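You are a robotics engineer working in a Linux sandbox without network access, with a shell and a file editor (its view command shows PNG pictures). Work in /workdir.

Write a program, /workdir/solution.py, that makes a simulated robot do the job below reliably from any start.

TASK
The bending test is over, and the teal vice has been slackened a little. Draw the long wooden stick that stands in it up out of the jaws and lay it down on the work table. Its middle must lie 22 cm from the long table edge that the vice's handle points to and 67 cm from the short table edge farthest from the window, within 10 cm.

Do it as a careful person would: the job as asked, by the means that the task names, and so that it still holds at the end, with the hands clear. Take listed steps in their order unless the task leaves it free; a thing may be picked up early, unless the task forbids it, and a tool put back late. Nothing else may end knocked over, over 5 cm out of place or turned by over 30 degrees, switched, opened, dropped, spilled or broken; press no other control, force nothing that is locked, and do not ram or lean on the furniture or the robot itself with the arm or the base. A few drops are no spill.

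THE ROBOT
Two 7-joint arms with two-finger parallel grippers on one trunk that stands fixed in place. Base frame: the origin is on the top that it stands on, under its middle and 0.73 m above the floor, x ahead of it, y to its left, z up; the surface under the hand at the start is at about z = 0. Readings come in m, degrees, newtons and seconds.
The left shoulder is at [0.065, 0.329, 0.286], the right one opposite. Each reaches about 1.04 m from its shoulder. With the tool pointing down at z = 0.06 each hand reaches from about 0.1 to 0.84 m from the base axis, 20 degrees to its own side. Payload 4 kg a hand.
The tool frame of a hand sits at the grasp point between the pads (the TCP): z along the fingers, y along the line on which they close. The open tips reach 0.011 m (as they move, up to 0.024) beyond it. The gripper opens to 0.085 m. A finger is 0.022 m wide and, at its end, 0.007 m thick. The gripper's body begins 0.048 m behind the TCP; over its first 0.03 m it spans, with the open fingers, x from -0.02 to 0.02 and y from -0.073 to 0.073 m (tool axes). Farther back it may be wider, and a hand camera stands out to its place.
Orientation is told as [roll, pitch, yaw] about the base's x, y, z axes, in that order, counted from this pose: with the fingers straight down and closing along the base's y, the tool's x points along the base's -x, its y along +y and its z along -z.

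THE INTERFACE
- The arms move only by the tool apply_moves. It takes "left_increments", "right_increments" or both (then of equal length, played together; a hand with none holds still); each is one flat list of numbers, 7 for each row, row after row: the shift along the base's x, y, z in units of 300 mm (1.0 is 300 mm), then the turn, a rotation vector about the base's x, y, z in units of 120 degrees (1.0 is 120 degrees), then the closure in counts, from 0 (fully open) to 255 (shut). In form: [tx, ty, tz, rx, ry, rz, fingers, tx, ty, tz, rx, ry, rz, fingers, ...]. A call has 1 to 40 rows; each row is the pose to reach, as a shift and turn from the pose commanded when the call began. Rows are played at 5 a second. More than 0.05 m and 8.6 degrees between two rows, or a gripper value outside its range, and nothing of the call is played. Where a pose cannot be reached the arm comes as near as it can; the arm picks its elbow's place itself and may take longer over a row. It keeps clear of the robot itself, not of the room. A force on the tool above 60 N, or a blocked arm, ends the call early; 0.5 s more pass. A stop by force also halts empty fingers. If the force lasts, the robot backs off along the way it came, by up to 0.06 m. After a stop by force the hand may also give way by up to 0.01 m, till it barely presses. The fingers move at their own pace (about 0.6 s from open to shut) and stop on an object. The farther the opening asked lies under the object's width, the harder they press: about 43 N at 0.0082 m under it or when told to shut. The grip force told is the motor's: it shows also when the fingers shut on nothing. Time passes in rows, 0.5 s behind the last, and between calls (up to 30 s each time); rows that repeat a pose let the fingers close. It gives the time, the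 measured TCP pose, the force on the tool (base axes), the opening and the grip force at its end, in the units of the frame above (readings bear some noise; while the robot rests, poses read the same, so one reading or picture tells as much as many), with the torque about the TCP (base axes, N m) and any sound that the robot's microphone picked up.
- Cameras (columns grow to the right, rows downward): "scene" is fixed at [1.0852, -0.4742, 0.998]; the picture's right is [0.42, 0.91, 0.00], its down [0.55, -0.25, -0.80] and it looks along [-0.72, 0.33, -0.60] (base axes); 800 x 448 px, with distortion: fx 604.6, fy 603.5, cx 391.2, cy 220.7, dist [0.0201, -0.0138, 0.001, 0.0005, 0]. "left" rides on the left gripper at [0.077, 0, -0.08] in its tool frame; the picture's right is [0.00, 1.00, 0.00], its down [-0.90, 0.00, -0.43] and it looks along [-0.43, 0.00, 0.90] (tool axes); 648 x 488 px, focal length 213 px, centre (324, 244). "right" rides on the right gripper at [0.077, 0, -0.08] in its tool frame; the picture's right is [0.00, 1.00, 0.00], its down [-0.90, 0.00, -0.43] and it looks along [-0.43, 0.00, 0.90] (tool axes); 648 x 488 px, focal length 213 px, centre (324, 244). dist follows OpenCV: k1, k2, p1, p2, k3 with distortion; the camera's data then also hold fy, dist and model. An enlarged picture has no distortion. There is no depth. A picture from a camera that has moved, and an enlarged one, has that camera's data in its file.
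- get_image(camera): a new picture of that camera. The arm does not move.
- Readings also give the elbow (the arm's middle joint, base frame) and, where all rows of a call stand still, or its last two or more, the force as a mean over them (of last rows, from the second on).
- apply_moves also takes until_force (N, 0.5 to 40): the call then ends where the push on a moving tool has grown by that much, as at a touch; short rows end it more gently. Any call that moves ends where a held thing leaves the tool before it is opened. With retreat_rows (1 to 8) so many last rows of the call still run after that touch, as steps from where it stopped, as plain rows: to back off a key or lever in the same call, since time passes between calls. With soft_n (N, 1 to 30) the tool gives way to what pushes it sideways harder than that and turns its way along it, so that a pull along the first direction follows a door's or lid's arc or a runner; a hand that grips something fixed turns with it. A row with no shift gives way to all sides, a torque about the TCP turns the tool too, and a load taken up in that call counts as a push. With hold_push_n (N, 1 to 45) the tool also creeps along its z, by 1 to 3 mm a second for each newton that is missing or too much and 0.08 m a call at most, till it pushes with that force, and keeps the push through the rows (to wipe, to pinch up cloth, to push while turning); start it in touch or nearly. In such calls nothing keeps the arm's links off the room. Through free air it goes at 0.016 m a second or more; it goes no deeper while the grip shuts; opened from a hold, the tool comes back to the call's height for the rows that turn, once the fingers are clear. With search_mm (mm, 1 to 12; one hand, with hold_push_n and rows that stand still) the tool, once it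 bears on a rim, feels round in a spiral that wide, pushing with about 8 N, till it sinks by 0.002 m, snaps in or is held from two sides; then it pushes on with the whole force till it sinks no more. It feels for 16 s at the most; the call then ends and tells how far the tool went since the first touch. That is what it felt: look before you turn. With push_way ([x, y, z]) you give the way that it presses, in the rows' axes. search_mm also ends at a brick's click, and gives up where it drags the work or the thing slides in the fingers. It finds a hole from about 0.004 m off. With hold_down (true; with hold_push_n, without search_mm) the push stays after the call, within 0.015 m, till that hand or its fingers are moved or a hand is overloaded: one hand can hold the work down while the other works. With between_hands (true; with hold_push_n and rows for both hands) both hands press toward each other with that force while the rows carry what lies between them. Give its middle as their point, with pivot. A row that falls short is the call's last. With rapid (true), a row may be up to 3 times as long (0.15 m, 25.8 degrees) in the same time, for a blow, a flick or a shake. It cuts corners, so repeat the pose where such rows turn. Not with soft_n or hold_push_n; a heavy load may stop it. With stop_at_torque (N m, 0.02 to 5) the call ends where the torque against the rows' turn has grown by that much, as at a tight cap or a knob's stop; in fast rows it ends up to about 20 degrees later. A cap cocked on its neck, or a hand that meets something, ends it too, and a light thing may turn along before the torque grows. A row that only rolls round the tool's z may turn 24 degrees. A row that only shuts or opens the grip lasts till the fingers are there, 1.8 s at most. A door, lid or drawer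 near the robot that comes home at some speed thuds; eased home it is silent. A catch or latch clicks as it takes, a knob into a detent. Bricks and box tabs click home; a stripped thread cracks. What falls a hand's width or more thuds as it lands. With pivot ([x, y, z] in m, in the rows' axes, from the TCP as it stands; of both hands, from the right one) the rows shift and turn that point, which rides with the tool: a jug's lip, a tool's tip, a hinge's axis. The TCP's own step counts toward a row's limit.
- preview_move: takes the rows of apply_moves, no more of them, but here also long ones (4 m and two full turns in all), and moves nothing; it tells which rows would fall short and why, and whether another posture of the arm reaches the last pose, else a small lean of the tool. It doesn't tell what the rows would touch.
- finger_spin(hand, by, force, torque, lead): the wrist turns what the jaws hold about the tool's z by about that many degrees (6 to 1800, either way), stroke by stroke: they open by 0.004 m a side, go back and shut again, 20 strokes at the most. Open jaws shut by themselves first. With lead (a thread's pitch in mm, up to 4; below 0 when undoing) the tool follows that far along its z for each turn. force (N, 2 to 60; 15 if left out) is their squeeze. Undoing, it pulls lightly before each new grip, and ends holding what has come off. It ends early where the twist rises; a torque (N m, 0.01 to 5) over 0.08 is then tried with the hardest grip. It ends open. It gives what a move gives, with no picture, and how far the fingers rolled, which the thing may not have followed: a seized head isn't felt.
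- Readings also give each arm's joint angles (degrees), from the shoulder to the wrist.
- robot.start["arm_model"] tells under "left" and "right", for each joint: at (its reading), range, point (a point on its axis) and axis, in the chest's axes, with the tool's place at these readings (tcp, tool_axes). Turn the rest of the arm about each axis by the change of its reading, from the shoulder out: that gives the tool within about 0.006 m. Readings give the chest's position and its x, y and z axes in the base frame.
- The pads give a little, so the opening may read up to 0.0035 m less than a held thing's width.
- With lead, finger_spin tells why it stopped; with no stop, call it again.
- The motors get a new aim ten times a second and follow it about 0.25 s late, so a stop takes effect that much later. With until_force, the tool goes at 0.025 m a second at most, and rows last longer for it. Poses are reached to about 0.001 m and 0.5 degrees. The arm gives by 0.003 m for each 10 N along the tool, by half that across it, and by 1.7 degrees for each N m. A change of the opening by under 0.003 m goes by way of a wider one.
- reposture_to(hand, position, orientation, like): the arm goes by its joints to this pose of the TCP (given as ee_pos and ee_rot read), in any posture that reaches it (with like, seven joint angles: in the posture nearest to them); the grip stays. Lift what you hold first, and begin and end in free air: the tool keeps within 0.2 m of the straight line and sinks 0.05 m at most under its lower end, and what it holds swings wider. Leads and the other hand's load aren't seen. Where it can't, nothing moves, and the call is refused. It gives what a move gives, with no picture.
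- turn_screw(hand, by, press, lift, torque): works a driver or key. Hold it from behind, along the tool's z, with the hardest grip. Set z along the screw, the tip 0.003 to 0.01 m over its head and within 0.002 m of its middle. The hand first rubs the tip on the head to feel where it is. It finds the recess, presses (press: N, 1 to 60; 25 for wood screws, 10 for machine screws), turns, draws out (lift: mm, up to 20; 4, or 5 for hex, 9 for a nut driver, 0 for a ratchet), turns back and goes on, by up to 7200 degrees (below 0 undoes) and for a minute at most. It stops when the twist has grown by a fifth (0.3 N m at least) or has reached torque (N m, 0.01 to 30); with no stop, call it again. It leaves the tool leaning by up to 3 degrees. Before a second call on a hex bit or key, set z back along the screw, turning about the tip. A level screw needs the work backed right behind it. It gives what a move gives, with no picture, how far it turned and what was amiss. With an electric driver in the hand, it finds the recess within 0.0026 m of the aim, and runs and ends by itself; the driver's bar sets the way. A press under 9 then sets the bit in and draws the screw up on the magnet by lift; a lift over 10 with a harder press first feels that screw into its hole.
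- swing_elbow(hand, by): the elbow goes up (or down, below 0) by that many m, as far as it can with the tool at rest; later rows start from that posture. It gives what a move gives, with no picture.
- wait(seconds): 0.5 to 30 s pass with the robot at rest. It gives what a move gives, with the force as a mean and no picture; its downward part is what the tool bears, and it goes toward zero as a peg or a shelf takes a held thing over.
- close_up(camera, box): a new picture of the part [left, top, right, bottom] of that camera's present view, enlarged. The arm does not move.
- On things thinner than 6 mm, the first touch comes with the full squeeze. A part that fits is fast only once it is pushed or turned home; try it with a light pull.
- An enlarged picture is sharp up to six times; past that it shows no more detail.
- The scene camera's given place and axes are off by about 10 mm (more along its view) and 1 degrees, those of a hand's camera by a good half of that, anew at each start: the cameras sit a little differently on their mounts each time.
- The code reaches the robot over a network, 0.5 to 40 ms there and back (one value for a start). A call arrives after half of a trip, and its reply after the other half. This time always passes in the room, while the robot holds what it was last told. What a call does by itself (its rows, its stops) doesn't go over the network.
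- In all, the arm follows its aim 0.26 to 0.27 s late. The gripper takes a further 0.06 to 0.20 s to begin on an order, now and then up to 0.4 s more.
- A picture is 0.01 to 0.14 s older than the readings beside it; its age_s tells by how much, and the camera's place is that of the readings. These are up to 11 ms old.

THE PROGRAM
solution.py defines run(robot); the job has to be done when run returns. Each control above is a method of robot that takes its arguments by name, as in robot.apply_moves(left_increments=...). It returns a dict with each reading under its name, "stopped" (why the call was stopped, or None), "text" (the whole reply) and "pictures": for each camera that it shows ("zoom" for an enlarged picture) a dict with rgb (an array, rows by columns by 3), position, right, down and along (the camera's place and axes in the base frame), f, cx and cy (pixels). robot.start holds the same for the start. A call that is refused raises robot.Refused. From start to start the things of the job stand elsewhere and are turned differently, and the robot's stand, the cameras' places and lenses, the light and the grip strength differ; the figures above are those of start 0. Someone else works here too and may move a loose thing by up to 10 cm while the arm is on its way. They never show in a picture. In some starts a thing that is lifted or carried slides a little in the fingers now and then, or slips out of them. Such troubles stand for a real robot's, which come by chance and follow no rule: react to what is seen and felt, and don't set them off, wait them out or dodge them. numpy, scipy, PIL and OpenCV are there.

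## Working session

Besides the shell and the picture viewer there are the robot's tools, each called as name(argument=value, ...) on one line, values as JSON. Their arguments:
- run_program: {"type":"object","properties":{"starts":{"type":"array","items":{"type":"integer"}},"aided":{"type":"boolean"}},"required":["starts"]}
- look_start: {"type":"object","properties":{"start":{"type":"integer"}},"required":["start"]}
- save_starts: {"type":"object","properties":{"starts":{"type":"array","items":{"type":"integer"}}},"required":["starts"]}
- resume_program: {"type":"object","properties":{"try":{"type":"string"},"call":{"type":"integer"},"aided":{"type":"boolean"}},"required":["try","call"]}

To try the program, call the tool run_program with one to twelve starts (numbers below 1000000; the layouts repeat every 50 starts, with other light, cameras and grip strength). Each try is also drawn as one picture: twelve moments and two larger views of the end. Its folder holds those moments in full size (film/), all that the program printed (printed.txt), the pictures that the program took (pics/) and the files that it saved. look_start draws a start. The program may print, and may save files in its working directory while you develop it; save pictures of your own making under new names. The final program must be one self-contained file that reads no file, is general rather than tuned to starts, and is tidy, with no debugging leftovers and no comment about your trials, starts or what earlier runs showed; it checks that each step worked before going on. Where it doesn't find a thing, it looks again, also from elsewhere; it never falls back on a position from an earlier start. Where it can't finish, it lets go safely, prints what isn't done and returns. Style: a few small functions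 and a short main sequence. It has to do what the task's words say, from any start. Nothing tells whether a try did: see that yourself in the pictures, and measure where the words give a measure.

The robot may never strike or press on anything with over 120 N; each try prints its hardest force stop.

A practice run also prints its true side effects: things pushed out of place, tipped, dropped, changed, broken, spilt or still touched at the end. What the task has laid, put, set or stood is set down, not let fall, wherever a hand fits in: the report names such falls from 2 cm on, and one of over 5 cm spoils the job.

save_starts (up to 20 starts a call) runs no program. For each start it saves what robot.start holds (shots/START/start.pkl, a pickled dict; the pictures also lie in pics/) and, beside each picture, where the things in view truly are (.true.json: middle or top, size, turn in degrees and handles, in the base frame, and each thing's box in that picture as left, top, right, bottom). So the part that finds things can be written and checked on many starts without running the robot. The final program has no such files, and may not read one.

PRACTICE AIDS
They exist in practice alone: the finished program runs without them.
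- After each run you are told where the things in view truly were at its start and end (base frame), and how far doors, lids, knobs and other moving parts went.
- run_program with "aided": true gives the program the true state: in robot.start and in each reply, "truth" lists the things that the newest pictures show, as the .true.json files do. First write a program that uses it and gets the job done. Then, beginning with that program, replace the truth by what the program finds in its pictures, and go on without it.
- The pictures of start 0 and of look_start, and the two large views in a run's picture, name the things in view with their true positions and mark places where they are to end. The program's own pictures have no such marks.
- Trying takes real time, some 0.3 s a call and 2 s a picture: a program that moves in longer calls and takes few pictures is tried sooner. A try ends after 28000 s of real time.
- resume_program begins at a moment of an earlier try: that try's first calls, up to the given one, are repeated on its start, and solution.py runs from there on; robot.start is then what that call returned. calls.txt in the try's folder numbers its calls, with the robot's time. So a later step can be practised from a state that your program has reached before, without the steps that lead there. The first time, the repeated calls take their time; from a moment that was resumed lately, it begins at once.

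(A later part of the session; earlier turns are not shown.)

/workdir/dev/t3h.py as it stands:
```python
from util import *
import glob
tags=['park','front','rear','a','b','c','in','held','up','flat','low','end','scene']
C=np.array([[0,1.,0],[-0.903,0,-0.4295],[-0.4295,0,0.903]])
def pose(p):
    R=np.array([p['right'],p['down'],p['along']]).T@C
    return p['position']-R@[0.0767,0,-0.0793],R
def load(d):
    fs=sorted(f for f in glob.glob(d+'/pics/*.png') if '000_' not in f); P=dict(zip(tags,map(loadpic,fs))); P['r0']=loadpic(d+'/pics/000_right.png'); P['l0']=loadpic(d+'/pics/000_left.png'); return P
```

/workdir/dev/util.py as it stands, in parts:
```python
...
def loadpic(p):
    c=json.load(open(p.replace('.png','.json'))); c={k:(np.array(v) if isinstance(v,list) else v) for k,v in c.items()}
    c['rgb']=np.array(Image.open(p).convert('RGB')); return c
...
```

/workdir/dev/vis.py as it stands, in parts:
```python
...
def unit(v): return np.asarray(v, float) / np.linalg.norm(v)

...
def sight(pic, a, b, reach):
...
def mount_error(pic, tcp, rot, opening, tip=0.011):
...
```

```bash
cd /workdir && for s in 16 52; do echo == $s; cut -c1-260 runs/007_start$s/log.txt; done; for d in runs/007_*; do echo $d; grep -A4 near $d/log.txt | tail -2 | cut -c1-140; done
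```

```text
== 16
   right [0.4599, -0.0194, 0.4201] [0.4, 0.3, -0.9] [0.02, 0.02, -0.02] 0.0851 [37.0, 28.5, -1.5, 47.9, 0.7, 103.6, 141.9] 1.8 []
mount [-0.003  -0.0007 -0.0064]
   right [0.3106, -0.0404, 0.4196] [-0.5, 1.0, -0.4] [0.02, 0.02, 0.01] 0.0851 [43.8, 9.8, -6.5, 75.1, 1.1, 95.1, 129.9] 5.6 []
   right [0.1891, -0.0816, 0.4009] [-0.1, 0.8, -0.1] [-0.01, -0.03, 0.0] 0.0851 [42.4, 0.8, -8.7, 90.0, -10.2, 97.4, 128.2] 8.8 []
[0.136      0.00518701 0.        ] [ 1.2246468e-16  1.0000000e+00 -0.0000000e+00] Stick(middle=array([0.33325904, 0.32027263, 0.3075    ]), axis=array([ 0.01466541, -0.00448972,  0.99988238]))
   left [0.4082, 0.5515, 0.4211] [0.3, 0.4, -0.3] [0.0, -0.03, -0.01] 0.0852 [-4.5, 15.3, 40.2, 70.6, -9.9, 97.5, -137.5] 13.8 []
   left [0.2353, 0.7022, 0.4202] [-0.5, 0.3, -0.1] [0.03, -0.02, 0.0] 0.0852 [-28.9, 16.9, 52.8, 71.3, -13.4, 98.1, -133.8] 19.7 []
   right [0.1899, -0.0798, 0.3997] [0.0, 1.4, 0.2] [0.03, 0.01, 0.0] 0.0851 [41.9, -4.1, -18.4, 93.1, -1.3, 90.9, 29.8] 23.9 []
   right [0.415, 0.2398, 0.3564] [-0.5, -0.7, 0.3] [-0.01, -0.01, -0.01] 0.0851 [29.9, 39.3, -9.0, 106.7, -119.6, 66.5, 153.2] 28.2 []
   right [0.2716, 0.2404, 0.358] [-0.2, 0.5, 0.0] [0.01, 0.01, -0.01] 0.0851 [41.4, 31.8, -12.6, 126.3, -139.0, 68.8, 169.9] 31.4 []
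near Stick(middle=array([0.33023313, 0.31336785, 0.30751338]), axis=array([0.01532064, 0.01882301, 0.99970544]))
   right [0.3316, 0.2521, 0.3094] [0.3, -1.1, 0.2] [0.03, 0.01, -0.02] 0.0851 [37.3, 40.8, -10.6, 118.4, -131.9, 69.3, 168.3] 34.8 []
   right [0.3293, 0.3027, 0.3065] [0.0, 0.3, 1.4] [-0.03, 0.01, -0.03] 0.0851 [42.4, 43.2, -11.3, 111.7, -136.5, 64.4, 167.3] 36.8 []
   right [0.3322, 0.302, 0.3068] [3.6, 0.4, -0.9] [-0.03, -0.36, -0.07] 0.0065 [42.5, 43.2, -11.0, 111.6, -136.7, 64.5, 168.0] 39.3 []
   right [0.3383, 0.3009, 0.3232] [-1.2, -1.7, -7.0] [-0.34, 0.01, 0.16] 0.0065 [43.2, 34.7, -10.9, 109.4, -132.3, 47.5, 156.5] 41.1 ['stops so far: 1', 'stopped in row 7 (right hand): the arm was blocked; the commanded pose is now the measured one']
== 52
   right [0.46, -0.0207, 0.4199] [-0.1, 0.0, 0.1] [0.0, 0.04, -0.02] 0.0851 [38.8, 28.2, 2.6, 48.3, -1.2, 103.4, 143.3] 2.0 []
mount [ 0.0034 -0.0026  0.0004]
   right [0.311, -0.0388, 0.4192] [-0.1, 0.5, -1.0] [0.03, 0.01, 0.03] 0.0851 [47.1, 9.8, -2.6, 75.0, 0.6, 95.1, 130.5] 6.1 []
   right [0.1892, -0.0801, 0.4004] [-0.2, 0.1, 0.1] [0.01, 0.0, 0.0] 0.0851 [46.0, 0.9, -5.1, 90.0, -10.3, 97.4, 128.1] 9.2 []
[ 0.08769585 -0.03523606  0.        ] [ 0.00872654  0.99996192 -0.        ] Stick(middle=array([0.28446869, 0.268594  , 0.3075    ]), axis=array([ 0.00130607, -0.02951377,  0.99956352]))
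   left [0.365, 0.4535, 0.4201] [-0.7, 0.0, -0.3] [-0.01, 0.01, -0.01] 0.0851 [-22.6, 2.1, -0.4, 83.6, 0.0, 94.3, -157.7] 14.2 []
   left [0.1992, 0.6272, 0.421] [0.5, -0.4, 0.1] [0.03, 0.01, -0.01] 0.0851 [-44.4, 1.6, 22.0, 84.1, -0.9, 94.6, -156.8] 20.2 []
   right [0.1892, -0.0802, 0.4005] [0.2, -0.1, 0.9] [-0.01, 0.01, 0.0] 0.0851 [45.4, -4.3, -15.2, 93.3, -1.2, 90.9, 28.9] 24.3 []
   right [0.3633, 0.1862, 0.355] [-0.1, -0.2, 0.6] [0.02, -0.02, 0.0] 0.0851 [42.0, 34.1, 10.4, 122.1, -123.9, 82.4, 156.6] 28.6 []
   right [0.2239, 0.1874, 0.357] [1.0, 0.1, 0.4] [0.0, 0.03, 0.0] 0.0851 [55.5, 28.5, 4.2, 140.3, -142.3, 84.1, 171.4] 31.6 []
near Stick(middle=array([0.28550056, 0.272265  , 0.30760704]), axis=array([ 0.00968861, -0.00707458,  0.99992804]))
   right [0.2847, 0.2125, 0.3062] [-0.2, 0.0, -0.7] [0.01, 0.01, -0.04] 0.0851 [50.9, 39.3, 6.5, 130.7, -136.4, 86.2, 169.5] 34.9 []
   right [0.2856, 0.2609, 0.3075] [0.1, -0.2, 0.3] [-0.01, -0.02, -0.01] 0.0851 [55.1, 40.1, 5.1, 123.7, -141.0, 79.7, 166.9] 36.8 []
   right [0.2862, 0.2613, 0.3079] [-0.5, -0.2, 2.6] [-0.02, 0.03, 0.0] 0.0063 [55.1, 40.1, 5.1, 123.6, -140.9, 79.7, 166.8] 39.4 []
   right [0.291, 0.2601, 0.3362] [-3.7, -0.6, 5.4] [0.13, 0.27, 0.09] 0.0063 [55.5, 29.4, 4.6, 121.8, -137.4, 61.3, 157.3] 41.2 ['stops so far: 1', 'stopped in row 7 (right hand): the arm was blocked; the commanded pose is now the measured one']
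runs/007_start11
   right [0.3319, 0.2599, 0.3084] [1.4, -0.9, 0.3] [0.0, -0.09, 0.02] 0.0067 [41.5, 41.3, -6.6, 118.0, -134.5, 71.7, 168.9] 39.1 []
   right [0.3313, 0.2594, 0.4494] [0.0, 0.4, -0.6] [-0.01, 0.03, -0.01] 0.0067 [40.5, 23.4, -7.6, 111.8, -126.9, 56.2, 148.0] 42.1 []
runs/007_start12
   right [0.3358, 0.2611, 0.3087] [-1.1, 0.6, 0.1] [0.03, 0.08, 0.01] 0.0065 [43.1, 41.4, -3.8, 117.2, -133.8, 72.8, 166.3] 39.1 []
   right [0.3365, 0.2627, 0.448] [0.6, -0.6, -0.3] [-0.03, 0.02, -0.02] 0.0062 [42.6, 24.1, -4.4, 110.8, -126.3, 57.5, 146.4] 42.0 []
runs/007_start14
   right [0.3324, 0.2624, 0.3084] [1.8, 0.3, -0.3] [0.0, -0.17, -0.02] 0.0065 [43.8, 42.2, -3.1, 117.2, -133.9, 74.7, 166.8] 38.9 []
   right [0.3323, 0.263, 0.4483] [0.5, -0.1, -0.5] [0.01, 0.04, 0.04] 0.0062 [43.4, 24.3, -3.6, 111.1, -126.6, 58.9, 146.6] 41.9 []
runs/007_start15
   right [0.3337, 0.2608, 0.3073] [2.1, 0.3, 0.5] [0.03, -0.2, -0.05] 0.0064 [43.5, 41.8, -2.9, 117.1, -133.1, 74.0, 165.6] 39.0 []
   right [0.3341, 0.2586, 0.4489] [-0.1, 0.0, 0.1] [-0.01, -0.01, 0.01] 0.0064 [42.7, 24.0, -3.5, 111.2, -125.3, 59.0, 144.9] 42.0 []
runs/007_start16
   right [0.3322, 0.302, 0.3068] [3.6, 0.4, -0.9] [-0.03, -0.36, -0.07] 0.0065 [42.5, 43.2, -11.0, 111.6, -136.7, 64.5, 168.0] 39.3 []
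   right [0.3383, 0.3009, 0.3232] [-1.2, -1.7, -7.0] [-0.34, 0.01, 0.16] 0.0065 [43.2, 34.7, -10.9, 109.4, -132.3, 47.5, 156.5] 41.1 ['stops
runs/007_start19
   right [0.332, 0.261, 0.3077] [2.9, 0.5, 0.6] [-0.02, -0.23, -0.05] 0.0065 [46.0, 41.9, 0.6, 117.2, -133.2, 76.0, 164.5] 40.1 []
   right [0.3328, 0.2601, 0.4472] [-0.3, -0.2, -0.4] [0.01, 0.0, -0.03] 0.0065 [45.6, 24.3, 0.3, 111.2, -125.5, 60.9, 144.6] 43.1 []
runs/007_start50
   right [0.3332, 0.2579, 0.3073] [1.9, -0.5, -0.4] [-0.01, -0.19, -0.02] 0.0065 [37.1, 42.5, -11.9, 117.6, -133.1, 70.1, 170.6] 38.9 []
   right [0.3335, 0.2564, 0.4461] [0.7, -0.4, -0.2] [-0.03, 0.02, 0.03] 0.0065 [35.5, 24.7, -13.3, 111.7, -126.0, 56.0, 149.1] 41.8 []
runs/007_start51
   right [0.3344, 0.2626, 0.3076] [1.3, -0.8, 0.2] [-0.04, -0.05, 0.03] 0.0066 [40.5, 42.5, -7.0, 116.5, -132.5, 72.4, 167.6] 38.1 []
   right [0.3358, 0.2609, 0.4474] [0.4, -0.3, 0.4] [-0.01, -0.01, -0.03] 0.0058 [39.4, 25.0, -7.8, 110.6, -125.3, 58.2, 147.0] 41.0 []
runs/007_start52
   right [0.2862, 0.2613, 0.3079] [-0.5, -0.2, 2.6] [-0.02, 0.03, 0.0] 0.0063 [55.1, 40.1, 5.1, 123.6, -140.9, 79.7, 166.8] 39.4 []
   right [0.291, 0.2601, 0.3362] [-3.7, -0.6, 5.4] [0.13, 0.27, 0.09] 0.0063 [55.5, 29.4, 4.6, 121.8, -137.4, 61.3, 157.3] 41.2 ['stops so f
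runs/007_start53
   right [0.3352, 0.3075, 0.3073] [0.4, -0.1, -1.2] [-0.02, -0.03, 0.04] 0.0063 [45.8, 43.7, -6.9, 111.0, -138.2, 67.2, 166.6] 39.0 []
   right [0.3356, 0.3078, 0.4484] [0.2, 0.6, -0.5] [-0.02, -0.05, 0.01] 0.0063 [43.8, 27.7, -9.5, 104.9, -130.3, 51.2, 148.6] 41.9 []
runs/007_start54
   right [0.3326, 0.3048, 0.3081] [2.1, 0.4, -0.2] [0.16, -0.31, -0.01] 0.0062 [45.3, 43.6, -6.6, 110.8, -135.9, 67.4, 165.4] 39.1 []
   right [0.3354, 0.3085, 0.4481] [-0.7, -0.2, -0.4] [0.01, -0.01, 0.01] 0.0062 [43.4, 28.0, -8.9, 103.6, -126.9, 51.8, 145.4] 42.0 []
runs/007_start55
   right [0.3351, 0.2616, 0.3082] [0.9, -0.3, -0.1] [0.0, 0.05, 0.03] 0.006 [38.1, 42.3, -10.9, 117.0, -133.3, 69.9, 170.0] 39.7 []
   right [0.3352, 0.2622, 0.4481] [-0.3, -0.1, -0.2] [-0.01, 0.04, 0.0] 0.0062 [36.8, 24.7, -12.1, 110.7, -126.2, 55.4, 149.1] 42.7 []
```

View /workdir/runs/007_start52/film.png

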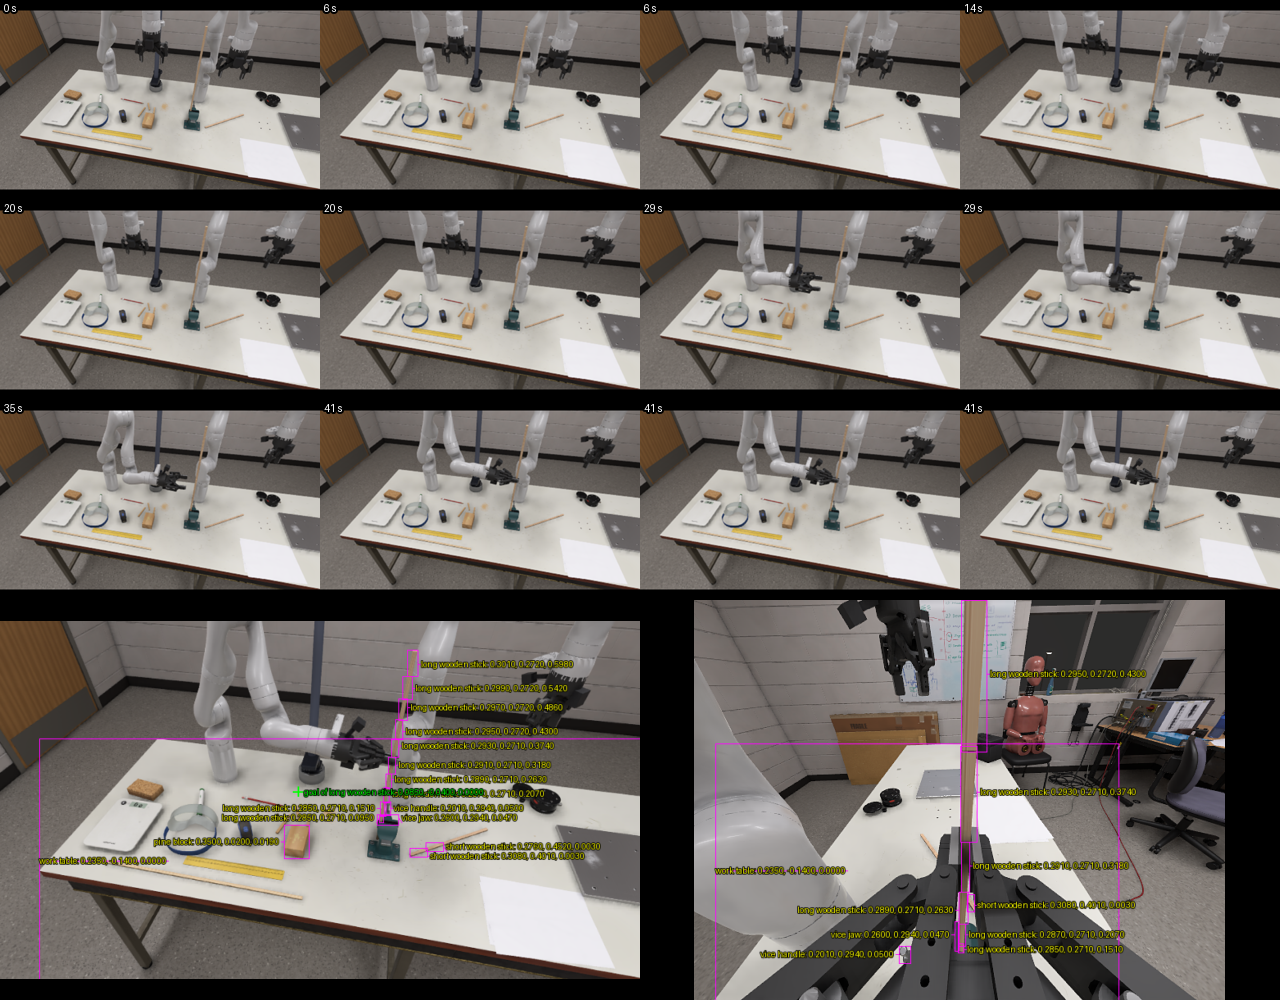

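```bash
cd /workdir && cp solution.py dev/main.py && tail -5 runs/007_start52/calls.txt | cut -c1-200; cat > solution.py <<'E'
import numpy as np
def run(robot):
    def mv(d, n=1, **k):
        rows=[]
        for i in list(range(1,n+1))+[n]*4:
            rows+= [d[0]*i/n/0.3,d[1]*i/n/0.3,d[2]*i/n/0.3,0,0,0,255]
        r=robot.apply_moves(right_increments=rows,**k)
        print(r['right_ee_pos'],r['right_ee_rot'],r['right_force'],r['right_torque'],(r['stopped'] or '')[:30])
        return r
    mv([0,0,0])
    for i in range(10): mv([0,0,0.002])
E
```

```text
18 32.6 s get_image
19 34.9 s apply_moves
20 36.8 s apply_moves
21 39.4 s apply_moves
22 41.2 s apply_moves
```

resume_program(try="007_start52", call=21)

```text
start 52: the program ran to its end; ended at 56 s after 11 calls; force stops 0; side effects: long stick is still touched; picture: runs/008_start52/film.png
truly, at the start (base frame, m): long wooden stick middle [0.285, 0.272, 0.308], turned 0.0 degrees; work table top [0.235, -0.14, 0.0], turned 0.0 degrees; long wooden stick middle [0.285, 0.272, 0.419], turned to -0.0 degrees (shut 0.0, open 100.0); long wooden stick middle [0.285, 0.272, 0.475], turned to -0.0 degrees (shut 0.0, open 100.0); long wooden stick middle [0.285, 0.272, 0.363], turned to -0.0 degrees (shut 0.0, open 100.0); long wooden stick middle [0.285, 0.272, 0.531], turned to -0.0 degrees (shut 0.0, open 100.0); long wooden stick middle [0.285, 0.272, 0.587], turned to 0.0 degrees (shut 0.0, open 100.0); long wooden stick middle [0.285, 0.272, 0.252], turned to 0.0 degrees (shut 0.0, open 100.0); long wooden stick middle [0.284, 0.272, 0.196], turned to 0.0 degrees (shut 0.0, open 100.0); long wooden stick middle [0.284, 0.272, 0.14], turned to 0.0 degrees (shut 0.0, open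 100.0); long wooden stick middle [0.284, 0.272, 0.084], turned to 0.0 degrees (shut 0.0, open 100.0); vice jaw middle [0.26, 0.294, 0.047], slid to 0.0065 (shut 0.0, open 0.036); vice handle middle [0.201, 0.294, 0.05], turned to 780.0 degrees (shut 0.0, open 4368.0); short wooden stick middle [0.308, 0.401, 0.003], turned to -0.0 degrees (shut 0.0, open 100.0); long wooden stick middle [0.284, 0.272, 0.028], turned to 0.0 degrees (shut 0.0, open 100.0); short wooden stick middle [0.276, 0.452, 0.003], turned to -0.0 degrees (shut 0.0, open 100.0)
truly, at the end (base frame, m): long wooden stick middle [0.286, 0.272, 0.327], turned 0.0 degrees; work table top [0.235, -0.14, 0.0], turned 0.0 degrees; long wooden stick middle [0.286, 0.272, 0.383], turned to 0.0 degrees (shut 0.0, open 100.0); long wooden stick middle [0.285, 0.272, 0.271], turned to -0.0 degrees (shut 0.0, open 100.0); long wooden stick middle [0.286, 0.272, 0.439], turned to 0.0 degrees (shut 0.0, open 100.0); long wooden stick middle [0.285, 0.272, 0.216], turned to -0.0 degrees (shut 0.0, open 100.0); long wooden stick middle [0.287, 0.272, 0.495], turned to 0.0 degrees (shut 0.0, open 100.0); long wooden stick middle [0.285, 0.272, 0.16], turned to -0.0 degrees (shut 0.0, open 100.0); long wooden stick middle [0.287, 0.272, 0.551], turned to 0.0 degrees (shut 0.0, open 100.0); long wooden stick middle [0.285, 0.272, 0.104], turned to -0.1 degrees (shut 0.0, open 100.0); long wooden stick middle [0.288, 0.272, 0.607], turned to 0.0 degrees (shut 0.0, open 100.0); vice jaw middle [0.26, 0.294, 0.047], slid to 0.0065 (shut 0.0, open 0.036); vice handle middle [0.201, 0.294, 0.05], turned to 780.0 degrees (shut 0.0, open 4368.0); short wooden stick middle [0.308, 0.401, 0.003], turned to -0.0 degrees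 (shut 0.0, open 100.0); short wooden stick middle [0.276, 0.452, 0.003], turned to -0.0 degrees (shut 0.0, open 100.0); pine block middle [0.35, 0.02, 0.019], turned 0.0 degrees
truly, parts that move: long wooden stick turns from 0 (shut) to 100 (open) degrees: -0 at the start, -0 to -0 on the way, -0 at the end; long wooden stick turns from 0 (shut) to 100 (open) degrees: -0 at the start, -0 to -0 on the way, -0 at the end; long wooden stick turns from 0 (shut) to 100 (open) degrees: -0 at the start, -0 to -0 on the way, -0 at the end; long wooden stick turns from 0 (shut) to 100 (open) degrees: -0 at the start, -0 to -0 on the way, -0 at the end; long wooden stick turns from 0 (shut) to 100 (open) degrees: 0 at the start, 0 to 0 on the way, 0 at the end; long wooden stick turns from 0 (shut) to 100 (open) degrees: 0 at the start, 0 to 0 on the way, 0 at the end; long wooden stick turns from 0 (shut) to 100 (open) degrees: 0 at the start, -0.1 to 0 on the way, -0 at the end; long wooden stick turns from 0 (shut) to 100 (open) degrees: 0 at the start, 0 to 0 on the way, 0 at the end
[0.286, 0.2615, 0.3077] [-107.7, 89.5, 161.9] [-1.1, 0.2, 0.6] [-0.01, 0.02, 0.02] 
[0.286, 0.2615, 0.3093] [-102.0, 89.5, 167.6] [-0.4, -0.3, -2.9] [-0.04, -0.03, 0.01] 
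[0.2856, 0.2613, 0.3116] [-102.0, 89.5, 167.6] [-0.5, 0.7, -2.2] [0.0, 0.01, 0.02] 
[0.2858, 0.2612, 0.3133] [-99.6, 89.6, 169.9] [-0.7, -0.9, -0.7] [-0.04, 0.0, 0.0] 
[0.2858, 0.261, 0.3153] [-104.2, 89.6, 165.4] [-1.0, 0.0, -1.7] [-0.02, 0.01, 0.0] 
[0.2858, 0.2613, 0.3169] [-106.2, 89.6, 163.4] [0.3, -0.4, -0.8] [0.02, 0.0, 0.0] 
[0.2858, 0.2611, 0.3188] [-101.1, 89.5, 168.5] [0.0, -0.5, -2.1] [0.0, 0.01, 0.01] 
[0.2858, 0.261, 0.3188] [-82.5, 89.5, -172.9] [-0.3, 0.6, -7.8] [-0.09, 0.03, 0.02] 
[0.2855, 0.2615, 0.3238] [-112.5, 89.6, 157.1] [-0.4, 0.6, 0.7] [-0.01, -0.04, 0.03] 
[0.2857, 0.2617, 0.3255] [-99.7, 89.6, 169.9] [-0.1, -0.5, -1.4] [0.02, -0.02, -0.01] 
[0.2856, 0.2616, 0.3277] [-110.6, 89.6, 159.0] [-0.5, -0.6, 0.5] [0.01, -0.03, -0.02]
```

```bash
cd /workdir && cat > solution.py <<'E'
import numpy as np
def run(robot):
    st={'r':robot.start,'c':np.array([0.2856,0.2612,0.3076])}
    def mv(p, n=1, say=False, **k):
        d=np.array(p)-st['c']; rows=[]
        for i in list(range(1,n+1))+[n]*3:
            rows+= [d[0]*i/n/0.3,d[1]*i/n/0.3,d[2]*i/n/0.3,0,0,0,255]
        r=robot.apply_moves(right_increments=rows,**k)
        st['c']=np.array(r['right_ee_pos']) if r['stopped'] else np.array(p)
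        if say: print(r['right_ee_pos'],r['right_force'],r['right_torque'][1],(r['stopped'] or '')[:16],end=' | ')
        return r
    for dx in (0,-1,-2,-3,-4,1,2,3):
        p=np.array([0.2856+dx/1000,0.2612,0.310])
        print(dx,end=': ')
        mv(p,3,True)
        mv(p+[0,0,0.017],4,True,until_force=12)
        mv(p,4,until_force=12)
        print()
E
```

```text
(no output)
```

resume_program(try="007_start52", call=21)

```text
start 52: the program ran to its end; ended at 83 s after 24 calls; force stops 0; side effects: long stick is still touched; picture: runs/009_start52/film.png
truly, at the start (base frame, m): long wooden stick middle [0.285, 0.272, 0.308], turned 0.0 degrees; work table top [0.235, -0.14, 0.0], turned 0.0 degrees; long wooden stick middle [0.285, 0.272, 0.419], turned to -0.0 degrees (shut 0.0, open 100.0); long wooden stick middle [0.285, 0.272, 0.475], turned to -0.0 degrees (shut 0.0, open 100.0); long wooden stick middle [0.285, 0.272, 0.363], turned to -0.0 degrees (shut 0.0, open 100.0); long wooden stick middle [0.285, 0.272, 0.531], turned to -0.0 degrees (shut 0.0, open 100.0); long wooden stick middle [0.285, 0.272, 0.587], turned to 0.0 degrees (shut 0.0, open 100.0); long wooden stick middle [0.285, 0.272, 0.252], turned to 0.0 degrees (shut 0.0, open 100.0); long wooden stick middle [0.284, 0.272, 0.196], turned to 0.0 degrees (shut 0.0, open 100.0); long wooden stick middle [0.284, 0.272, 0.14], turned to 0.0 degrees (shut 0.0, open 100.0); long wooden stick middle [0.284, 0.272, 0.084], turned to 0.0 degrees (shut 0.0, open 100.0); vice jaw middle [0.26, 0.294, 0.047], slid to 0.0065 (shut 0.0, open 0.036); vice handle middle [0.201, 0.294, 0.05], turned to 780.0 degrees (shut 0.0, open 4368.0); short wooden stick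 middle [0.308, 0.401, 0.003], turned to -0.0 degrees (shut 0.0, open 100.0); long wooden stick middle [0.284, 0.272, 0.028], turned to 0.0 degrees (shut 0.0, open 100.0); short wooden stick middle [0.276, 0.452, 0.003], turned to -0.0 degrees (shut 0.0, open 100.0)
truly, at the end (base frame, m): long wooden stick middle [0.288, 0.272, 0.317], turned 0.0 degrees; work table top [0.235, -0.14, 0.0], turned 0.0 degrees; long wooden stick middle [0.289, 0.272, 0.373], turned to 0.0 degrees (shut 0.0, open 100.0); long wooden stick middle [0.287, 0.272, 0.261], turned to 0.0 degrees (shut 0.0, open 100.0); long wooden stick middle [0.291, 0.271, 0.429], turned to 0.0 degrees (shut 0.0, open 100.0); long wooden stick middle [0.286, 0.273, 0.205], turned to -0.1 degrees (shut 0.0, open 100.0); long wooden stick middle [0.292, 0.271, 0.485], turned to 0.0 degrees (shut 0.0, open 100.0); long wooden stick middle [0.285, 0.273, 0.15], turned to -0.3 degrees (shut 0.0, open 100.0); long wooden stick middle [0.293, 0.27, 0.541], turned to 0.0 degrees (shut 0.0, open 100.0); long wooden stick middle [0.285, 0.273, 0.094], turned to -0.5 degrees (shut 0.0, open 100.0); vice jaw middle [0.26, 0.294, 0.047], slid to 0.0065 (shut 0.0, open 0.036); long wooden stick middle [0.294, 0.27, 0.597], turned to 0.0 degrees (shut 0.0, open 100.0); vice handle middle [0.201, 0.294, 0.05], turned to 780.0 degrees (shut 0.0, open 4368.0); short wooden stick middle [0.308, 0.401, 0.003], turned to -0.0 degrees (shut 0.0, open 100.0); short wooden stick middle [0.276, 0.452, 0.003], turned to -0.0 degrees (shut 0.0, open 100.0); pine block middle [0.35, 0.02, 0.019], turned 0.0 degrees
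truly, parts that move: long wooden stick turns from 0 (shut) to 100 (open) degrees: -0 at the start, -0 to -0 on the way, -0 at the end; long wooden stick turns from 0 (shut) to 100 (open) degrees: -0 at the start, -0 to -0 on the way, -0 at the end; long wooden stick turns from 0 (shut) to 100 (open) degrees: -0 at the start, -0 to -0 on the way, -0 at the end; long wooden stick turns from 0 (shut) to 100 (open) degrees: -0 at the start, -0 to -0 on the way, -0 at the end; long wooden stick turns from 0 (shut) to 100 (open) degrees: 0 at the start, 0 to 0 on the way, 0 at the end; long wooden stick turns from 0 (shut) to 100 (open) degrees: 0 at the start, 0 to 0 on the way, 0 at the end; long wooden stick turns from 0 (shut) to 100 (open) degrees: 0 at the start, -0.1 to 0 on the way, -0.1 at the end; long wooden stick turns from 0 (shut) to 100 (open) degrees: 0 at the start, 0 to 0 on the way, 0 at the end
0: [0.286, 0.2613, 0.3094] [-1.4, 0.6, -2.1] 0.02  | [0.2859, 0.2612, 0.328] [-1.2, -0.6, 2.5] 0.01  | 
-1: [0.2851, 0.2613, 0.3097] [-0.2, 0.4, -0.5] -0.03  | [0.2854, 0.2605, 0.319] [-0.5, 0.0, -5.3] -0.02 stopped in row 6 | 
-2: [0.2834, 0.2617, 0.3102] [1.2, -0.3, 0.9] -0.14  | [0.284, 0.2615, 0.3272] [0.4, 0.0, 0.5] -0.13  | 
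-3: [0.283, 0.2611, 0.3105] [1.5, 0.5, -0.8] -0.21  | [0.2831, 0.2613, 0.3273] [0.8, -0.6, -1.5] -0.21  | 
-4: [0.2825, 0.2612, 0.3096] [2.2, 0.2, -4.0] -0.24  | [0.2826, 0.2611, 0.3284] [2.0, -0.5, 0.5] -0.18  | 
1: [0.2867, 0.2616, 0.3098] [-0.3, 0.0, -1.6] 0.03  | [0.2866, 0.2619, 0.323] [0.2, -0.1, 2.0] 0.02 stopped in row 5 | 
2: [0.287, 0.2605, 0.3083] [-1.5, -0.6, 3.9] 0.02  | [0.2873, 0.2609, 0.3215] [-0.9, -1.2, 2.4] 0.0 stopped in row 6 | 
3: [0.2881, 0.2611, 0.3111] [-1.5, 0.7, 5.7] 0.08  | [0.2882, 0.2609, 0.3185] [-0.7, -0.6, 3.9] 0.03 stopped in row 5 |
```

```bash
cd /workdir && cp dev/main.py solution.py && cat > dev/t8.py <<'E'
import sys; sys.path.insert(0,'..')
from t3h import *
import main as S, re, time
np.set_printoptions(precision=1,suppress=True,linewidth=200)
def view(p,m,op=0.085):
    p=dict(p); p['position']=p['position']+pose(p)[1]@m; p['colour']=S.colours(p,op); return p
res={}
def locate(views, guess, reach, reg):
    sideways = np.linalg.svd([guess.axis])[2][1:]
    rows, misses = list(np.diag([0.01,0.01,reg,reg])), [0.0] * 4
    for view in views:
        points = S.sight(view, guess, reach)
        if points is None: continue
        normal = S.unit(np.cross(points[0] - view["position"], points[-1] - view["position"]))
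        for point in points[[0, -1]]:
            along = (point - guess.middle) @ guess.axis
            rows.append(np.r_[sideways @ normal, along * sideways @ normal])
            misses.append(normal @ (point - guess.middle - along * guess.axis))
    shift, lean = np.linalg.lstsq(rows, misses, rcond=None)[0].reshape(2, 2) @ sideways
    return S.Stick(guess.middle + shift, S.unit(guess.axis + lean))
for d in sorted(glob.glob('../runs/007_*')+glob.glob('../runs/006_*')):
    n=int(d.split('start')[1])%50
    T=np.array([0.2845 if n in(2,8) else 0.3345,0.322 if n in (3,4,10,16,17) else 0.272,0.3075])
    P=[loadpic(f) for f in sorted(glob.glob(d+'/pics/*.png')) if '000_' not in f][:5]
    M=np.array([S.mount_error(p,pose(p)[0],S.Rotation.from_matrix(pose(p)[1]),0.085) for p in P])
    print(d[-7:],*(M*1000))
    g=S.Stick(T+[0.005,-0.005,0],S.UP)
    for mn,m in dict(first=M[0],rear=M[2],med=np.median(M,0),none=np.zeros(3)).items():
        V=[view(p,m) for p in P]
        for vn,vs in dict(far=V[:3],near=V[3:],both=V).items():
            for reg in (0.01,10):
                st=locate(vs,g,0.035,reg); res.setdefault((mn,vn,reg),[]).append(np.r_[(st.middle-T)[:2],st.axis[:2]]*1000)
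for k,v in res.items():
    v=np.array(v); print(k,'mean',v.mean(0),'sd',v.std(0),'max',abs(v).max(0))
E
cd dev && python3 t8.py
```

```text
start10 [-2.2  6.  11.7] [-1.5  6.  12.8] [-1.5  6.  12.7] [-1.9  6.  11.6] [-1.5  6.  12.8]
_start2 [ 7.4  3.7 -2.9] [ 7.8  3.7 -2.9] [ 7.4  3.7 -2.5] [ 6.4  3.4 -3.2] [ 7.2  3.4 -3.1]
start11 [-1.5 -4.9  1.1] [-1.1 -4.5  0.3] [-1.1 -4.5  0.3] [-0.4 -4.5  0. ] [-1.1 -4.5  0.3]
start12 [-2.7 -1.1 -2.3] [-3.1 -1.1 -1.9] [-0.7 -1.5 -1.5] [-3.1 -1.1 -1.9] [-0.8 -1.5 -0.7]
start14 [ 3.  -4.5  4.1] [ 3.7 -4.5  4.9] [ 3.4 -4.5  5.2] [ 3.  -4.5  3.8] [ 3.4 -4.5  5.2]
start15 [-6.4  2.6 -1.1] [-6.   3.  -1.1] [-6.4  2.6 -0.3] [-7.5  3.  -2.2] [-6.4  2.6 -1.1]
start16 [-3.1 -0.4 -5.9] [-3.4 -0.4 -6. ] [-3.4 -0.4 -6. ] [-4.1 -0.8 -7.1] [-3.3 -0.4 -5.9]
start19 [-3.5 -8.3 -8.2] [-2.3 -7.9 -7.8] [-3.5 -8.3 -6.2] [-1.9 -7.9 -8.6] [-3.8 -8.3 -7.8]
start50 [-5.5  3.7  7.9] [-7.1  4.5 10.1] [-7.1  4.5 10.1] [-6.3  3.7  7.9] [-5.5  3.7  7.9]
start51 [ 5.7 -5.3 -4.2] [ 5.9 -5.2 -4. ] [ 5.5 -5.2 -3.6] [ 5.3 -4.9 -4.5] [ 5.2 -5.2 -3.7]
start52 [ 3.7 -3.   0.8] [ 5.3 -3.8 -0.8] [ 3.7 -3.   1.2] [ 3.8 -3.   0. ] [ 3.8 -3.   0.8]
start53 [3.7 3.7 0.4] [3.7 3.8 0.4] [3.4 3.8 0.7] [2.7 3.8 0. ] [3.7 3.8 0.4]
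start54 [-3.3 -0.8 -1.1] [-4.1  0.  -0.4] [-4.1 -0.4 -0.4] [-4.9  0.  -1.1] [-3.3 -0.8 -1.1]
start55 [ 0.1 -5.6 -1.1] [ 0.3 -5.6 -0.3] [ 0.4 -5.6 -0.4] [-0.3 -5.6 -1.8] [ 0.4 -5.6 -0.4]
('first', 'far', 0.01) mean [-0.2  2.1  4.6 11.3] sd [ 2.4  3.   5.7 11.3] max [ 4.4  8.8 16.9 32.1]
('first', 'far', 10) mean [-0.8  0.4  0.   0. ] sd [2.6 2.2 0.  0. ] max [4.6 4.8 0.  0. ]
('first', 'near', 0.01) mean [-1.9 -4.6 13.6 29.9] sd [ 2.3  6.2 14.3 38. ] max [  8.9  24.5  53.9 152.6]
('first', 'near', 10) mean [-0.3 -1.3  0.   0. ] sd [1.1 2.1 0.  0. ] max [2.9 7.5 0.  0. ]
('first', 'both', 0.01) mean [-0.7 -0.7  3.9  3. ] sd [1.6 2.1 7.2 5. ] max [ 3.6  5.4 14.  11.8]
('first', 'both', 10) mean [-0.7 -0.4  0.   0. ] sd [1.8 2.1 0.  0. ] max [3.9 4.3 0.  0. ]
('rear', 'far', 0.01) mean [-0.2  2.   4.5  8.4] sd [2.1 2.8 5.3 9.7] max [ 4.4  8.3 14.1 22.9]
('rear', 'far', 10) mean [-0.9  0.7  0.   0. ] sd [2.2 2.3 0.  0. ] max [4.7 5.3 0.  0. ]
('rear', 'near', 0.01) mean [-2.1 -4.9 16.1 35.7] sd [ 2.3  6.3 15.2 39.7] max [  7.9  23.2  52.  146.8]
('rear', 'near', 10) mean [-0.3 -0.9  0.   0. ] sd [1.  2.1 0.  0. ] max [2.1 6.8 0.  0. ]
('rear', 'both', 0.01) mean [-0.7 -0.4  4.6  3.6] sd [1.4 2.1 6.2 4.4] max [ 2.7  4.8 13.  10.8]
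('rear', 'both', 10) mean [-0.8 -0.   0.   0. ] sd [1.5 2.1 0.  0. ] max [3.  4.3 0.  0. ]
('med', 'far', 0.01) mean [-0.2  1.8  4.3  9.2] sd [ 2.2  2.9  5.2 11.9] max [ 4.4  8.4 14.1 31.1]
('med', 'far', 10) mean [-0.8  0.4  0.   0. ] sd [2.3 2.1 0.  0. ] max [4.6 4.4 0.  0. ]
('med', 'near', 0.01) mean [-2.1 -5.1 15.4 34. ] sd [ 2.5  6.7 15.9 42.5] max [  8.4  24.4  54.  152.5]
('med', 'near', 10) mean [-0.3 -1.2  0.   0. ] sd [1.1 2.2 0.  0. ] max [2.3 7.5 0.  0. ]
('med', 'both', 0.01) mean [-0.7 -0.7  4.1  3.4] sd [1.5 2.  6.2 4.3] max [ 2.9  5.2 13.  10.9]
('med', 'both', 10) mean [-0.7 -0.4  0.   0. ] sd [1.7 2.  0.  0. ] max [3.1 4.3 0.  0. ]
('none', 'far', 0.01) mean [-0.6  2.9  3.9 10.5] sd [ 5.3  7.2  5.7 15. ] max [ 9.5 15.9 17.5 38.3]
('none', 'far', 10) mean [-1.2  1.4  0.   0. ] sd [5.5 6.6 0.  0. ] max [10.6 12.1  0.   0. ]
('none', 'near', 0.01) mean [-0.8 -4.6 12.6 29.1] sd [ 5.3  8.2 14.1 36. ] max [  8.8  23.8  51.7 146.8]
('none', 'near', 10) mean [ 0.7 -1.3  0.   0. ] sd [4.5 5.8 0.  0. ] max [ 7.4 13.8  0.   0. ]
('none', 'both', 0.01) mean [-0.4 -0.1  7.2  0.2] sd [ 3.6  6.5 18.3 11.5] max [ 7.  14.5 40.  27.3]
('none', 'both', 10) mean [-0.6  0.5  0.  -0. ] sd [3.7 7.5 0.  0. ] max [ 7.4 16.7  0.1  0. ]
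```

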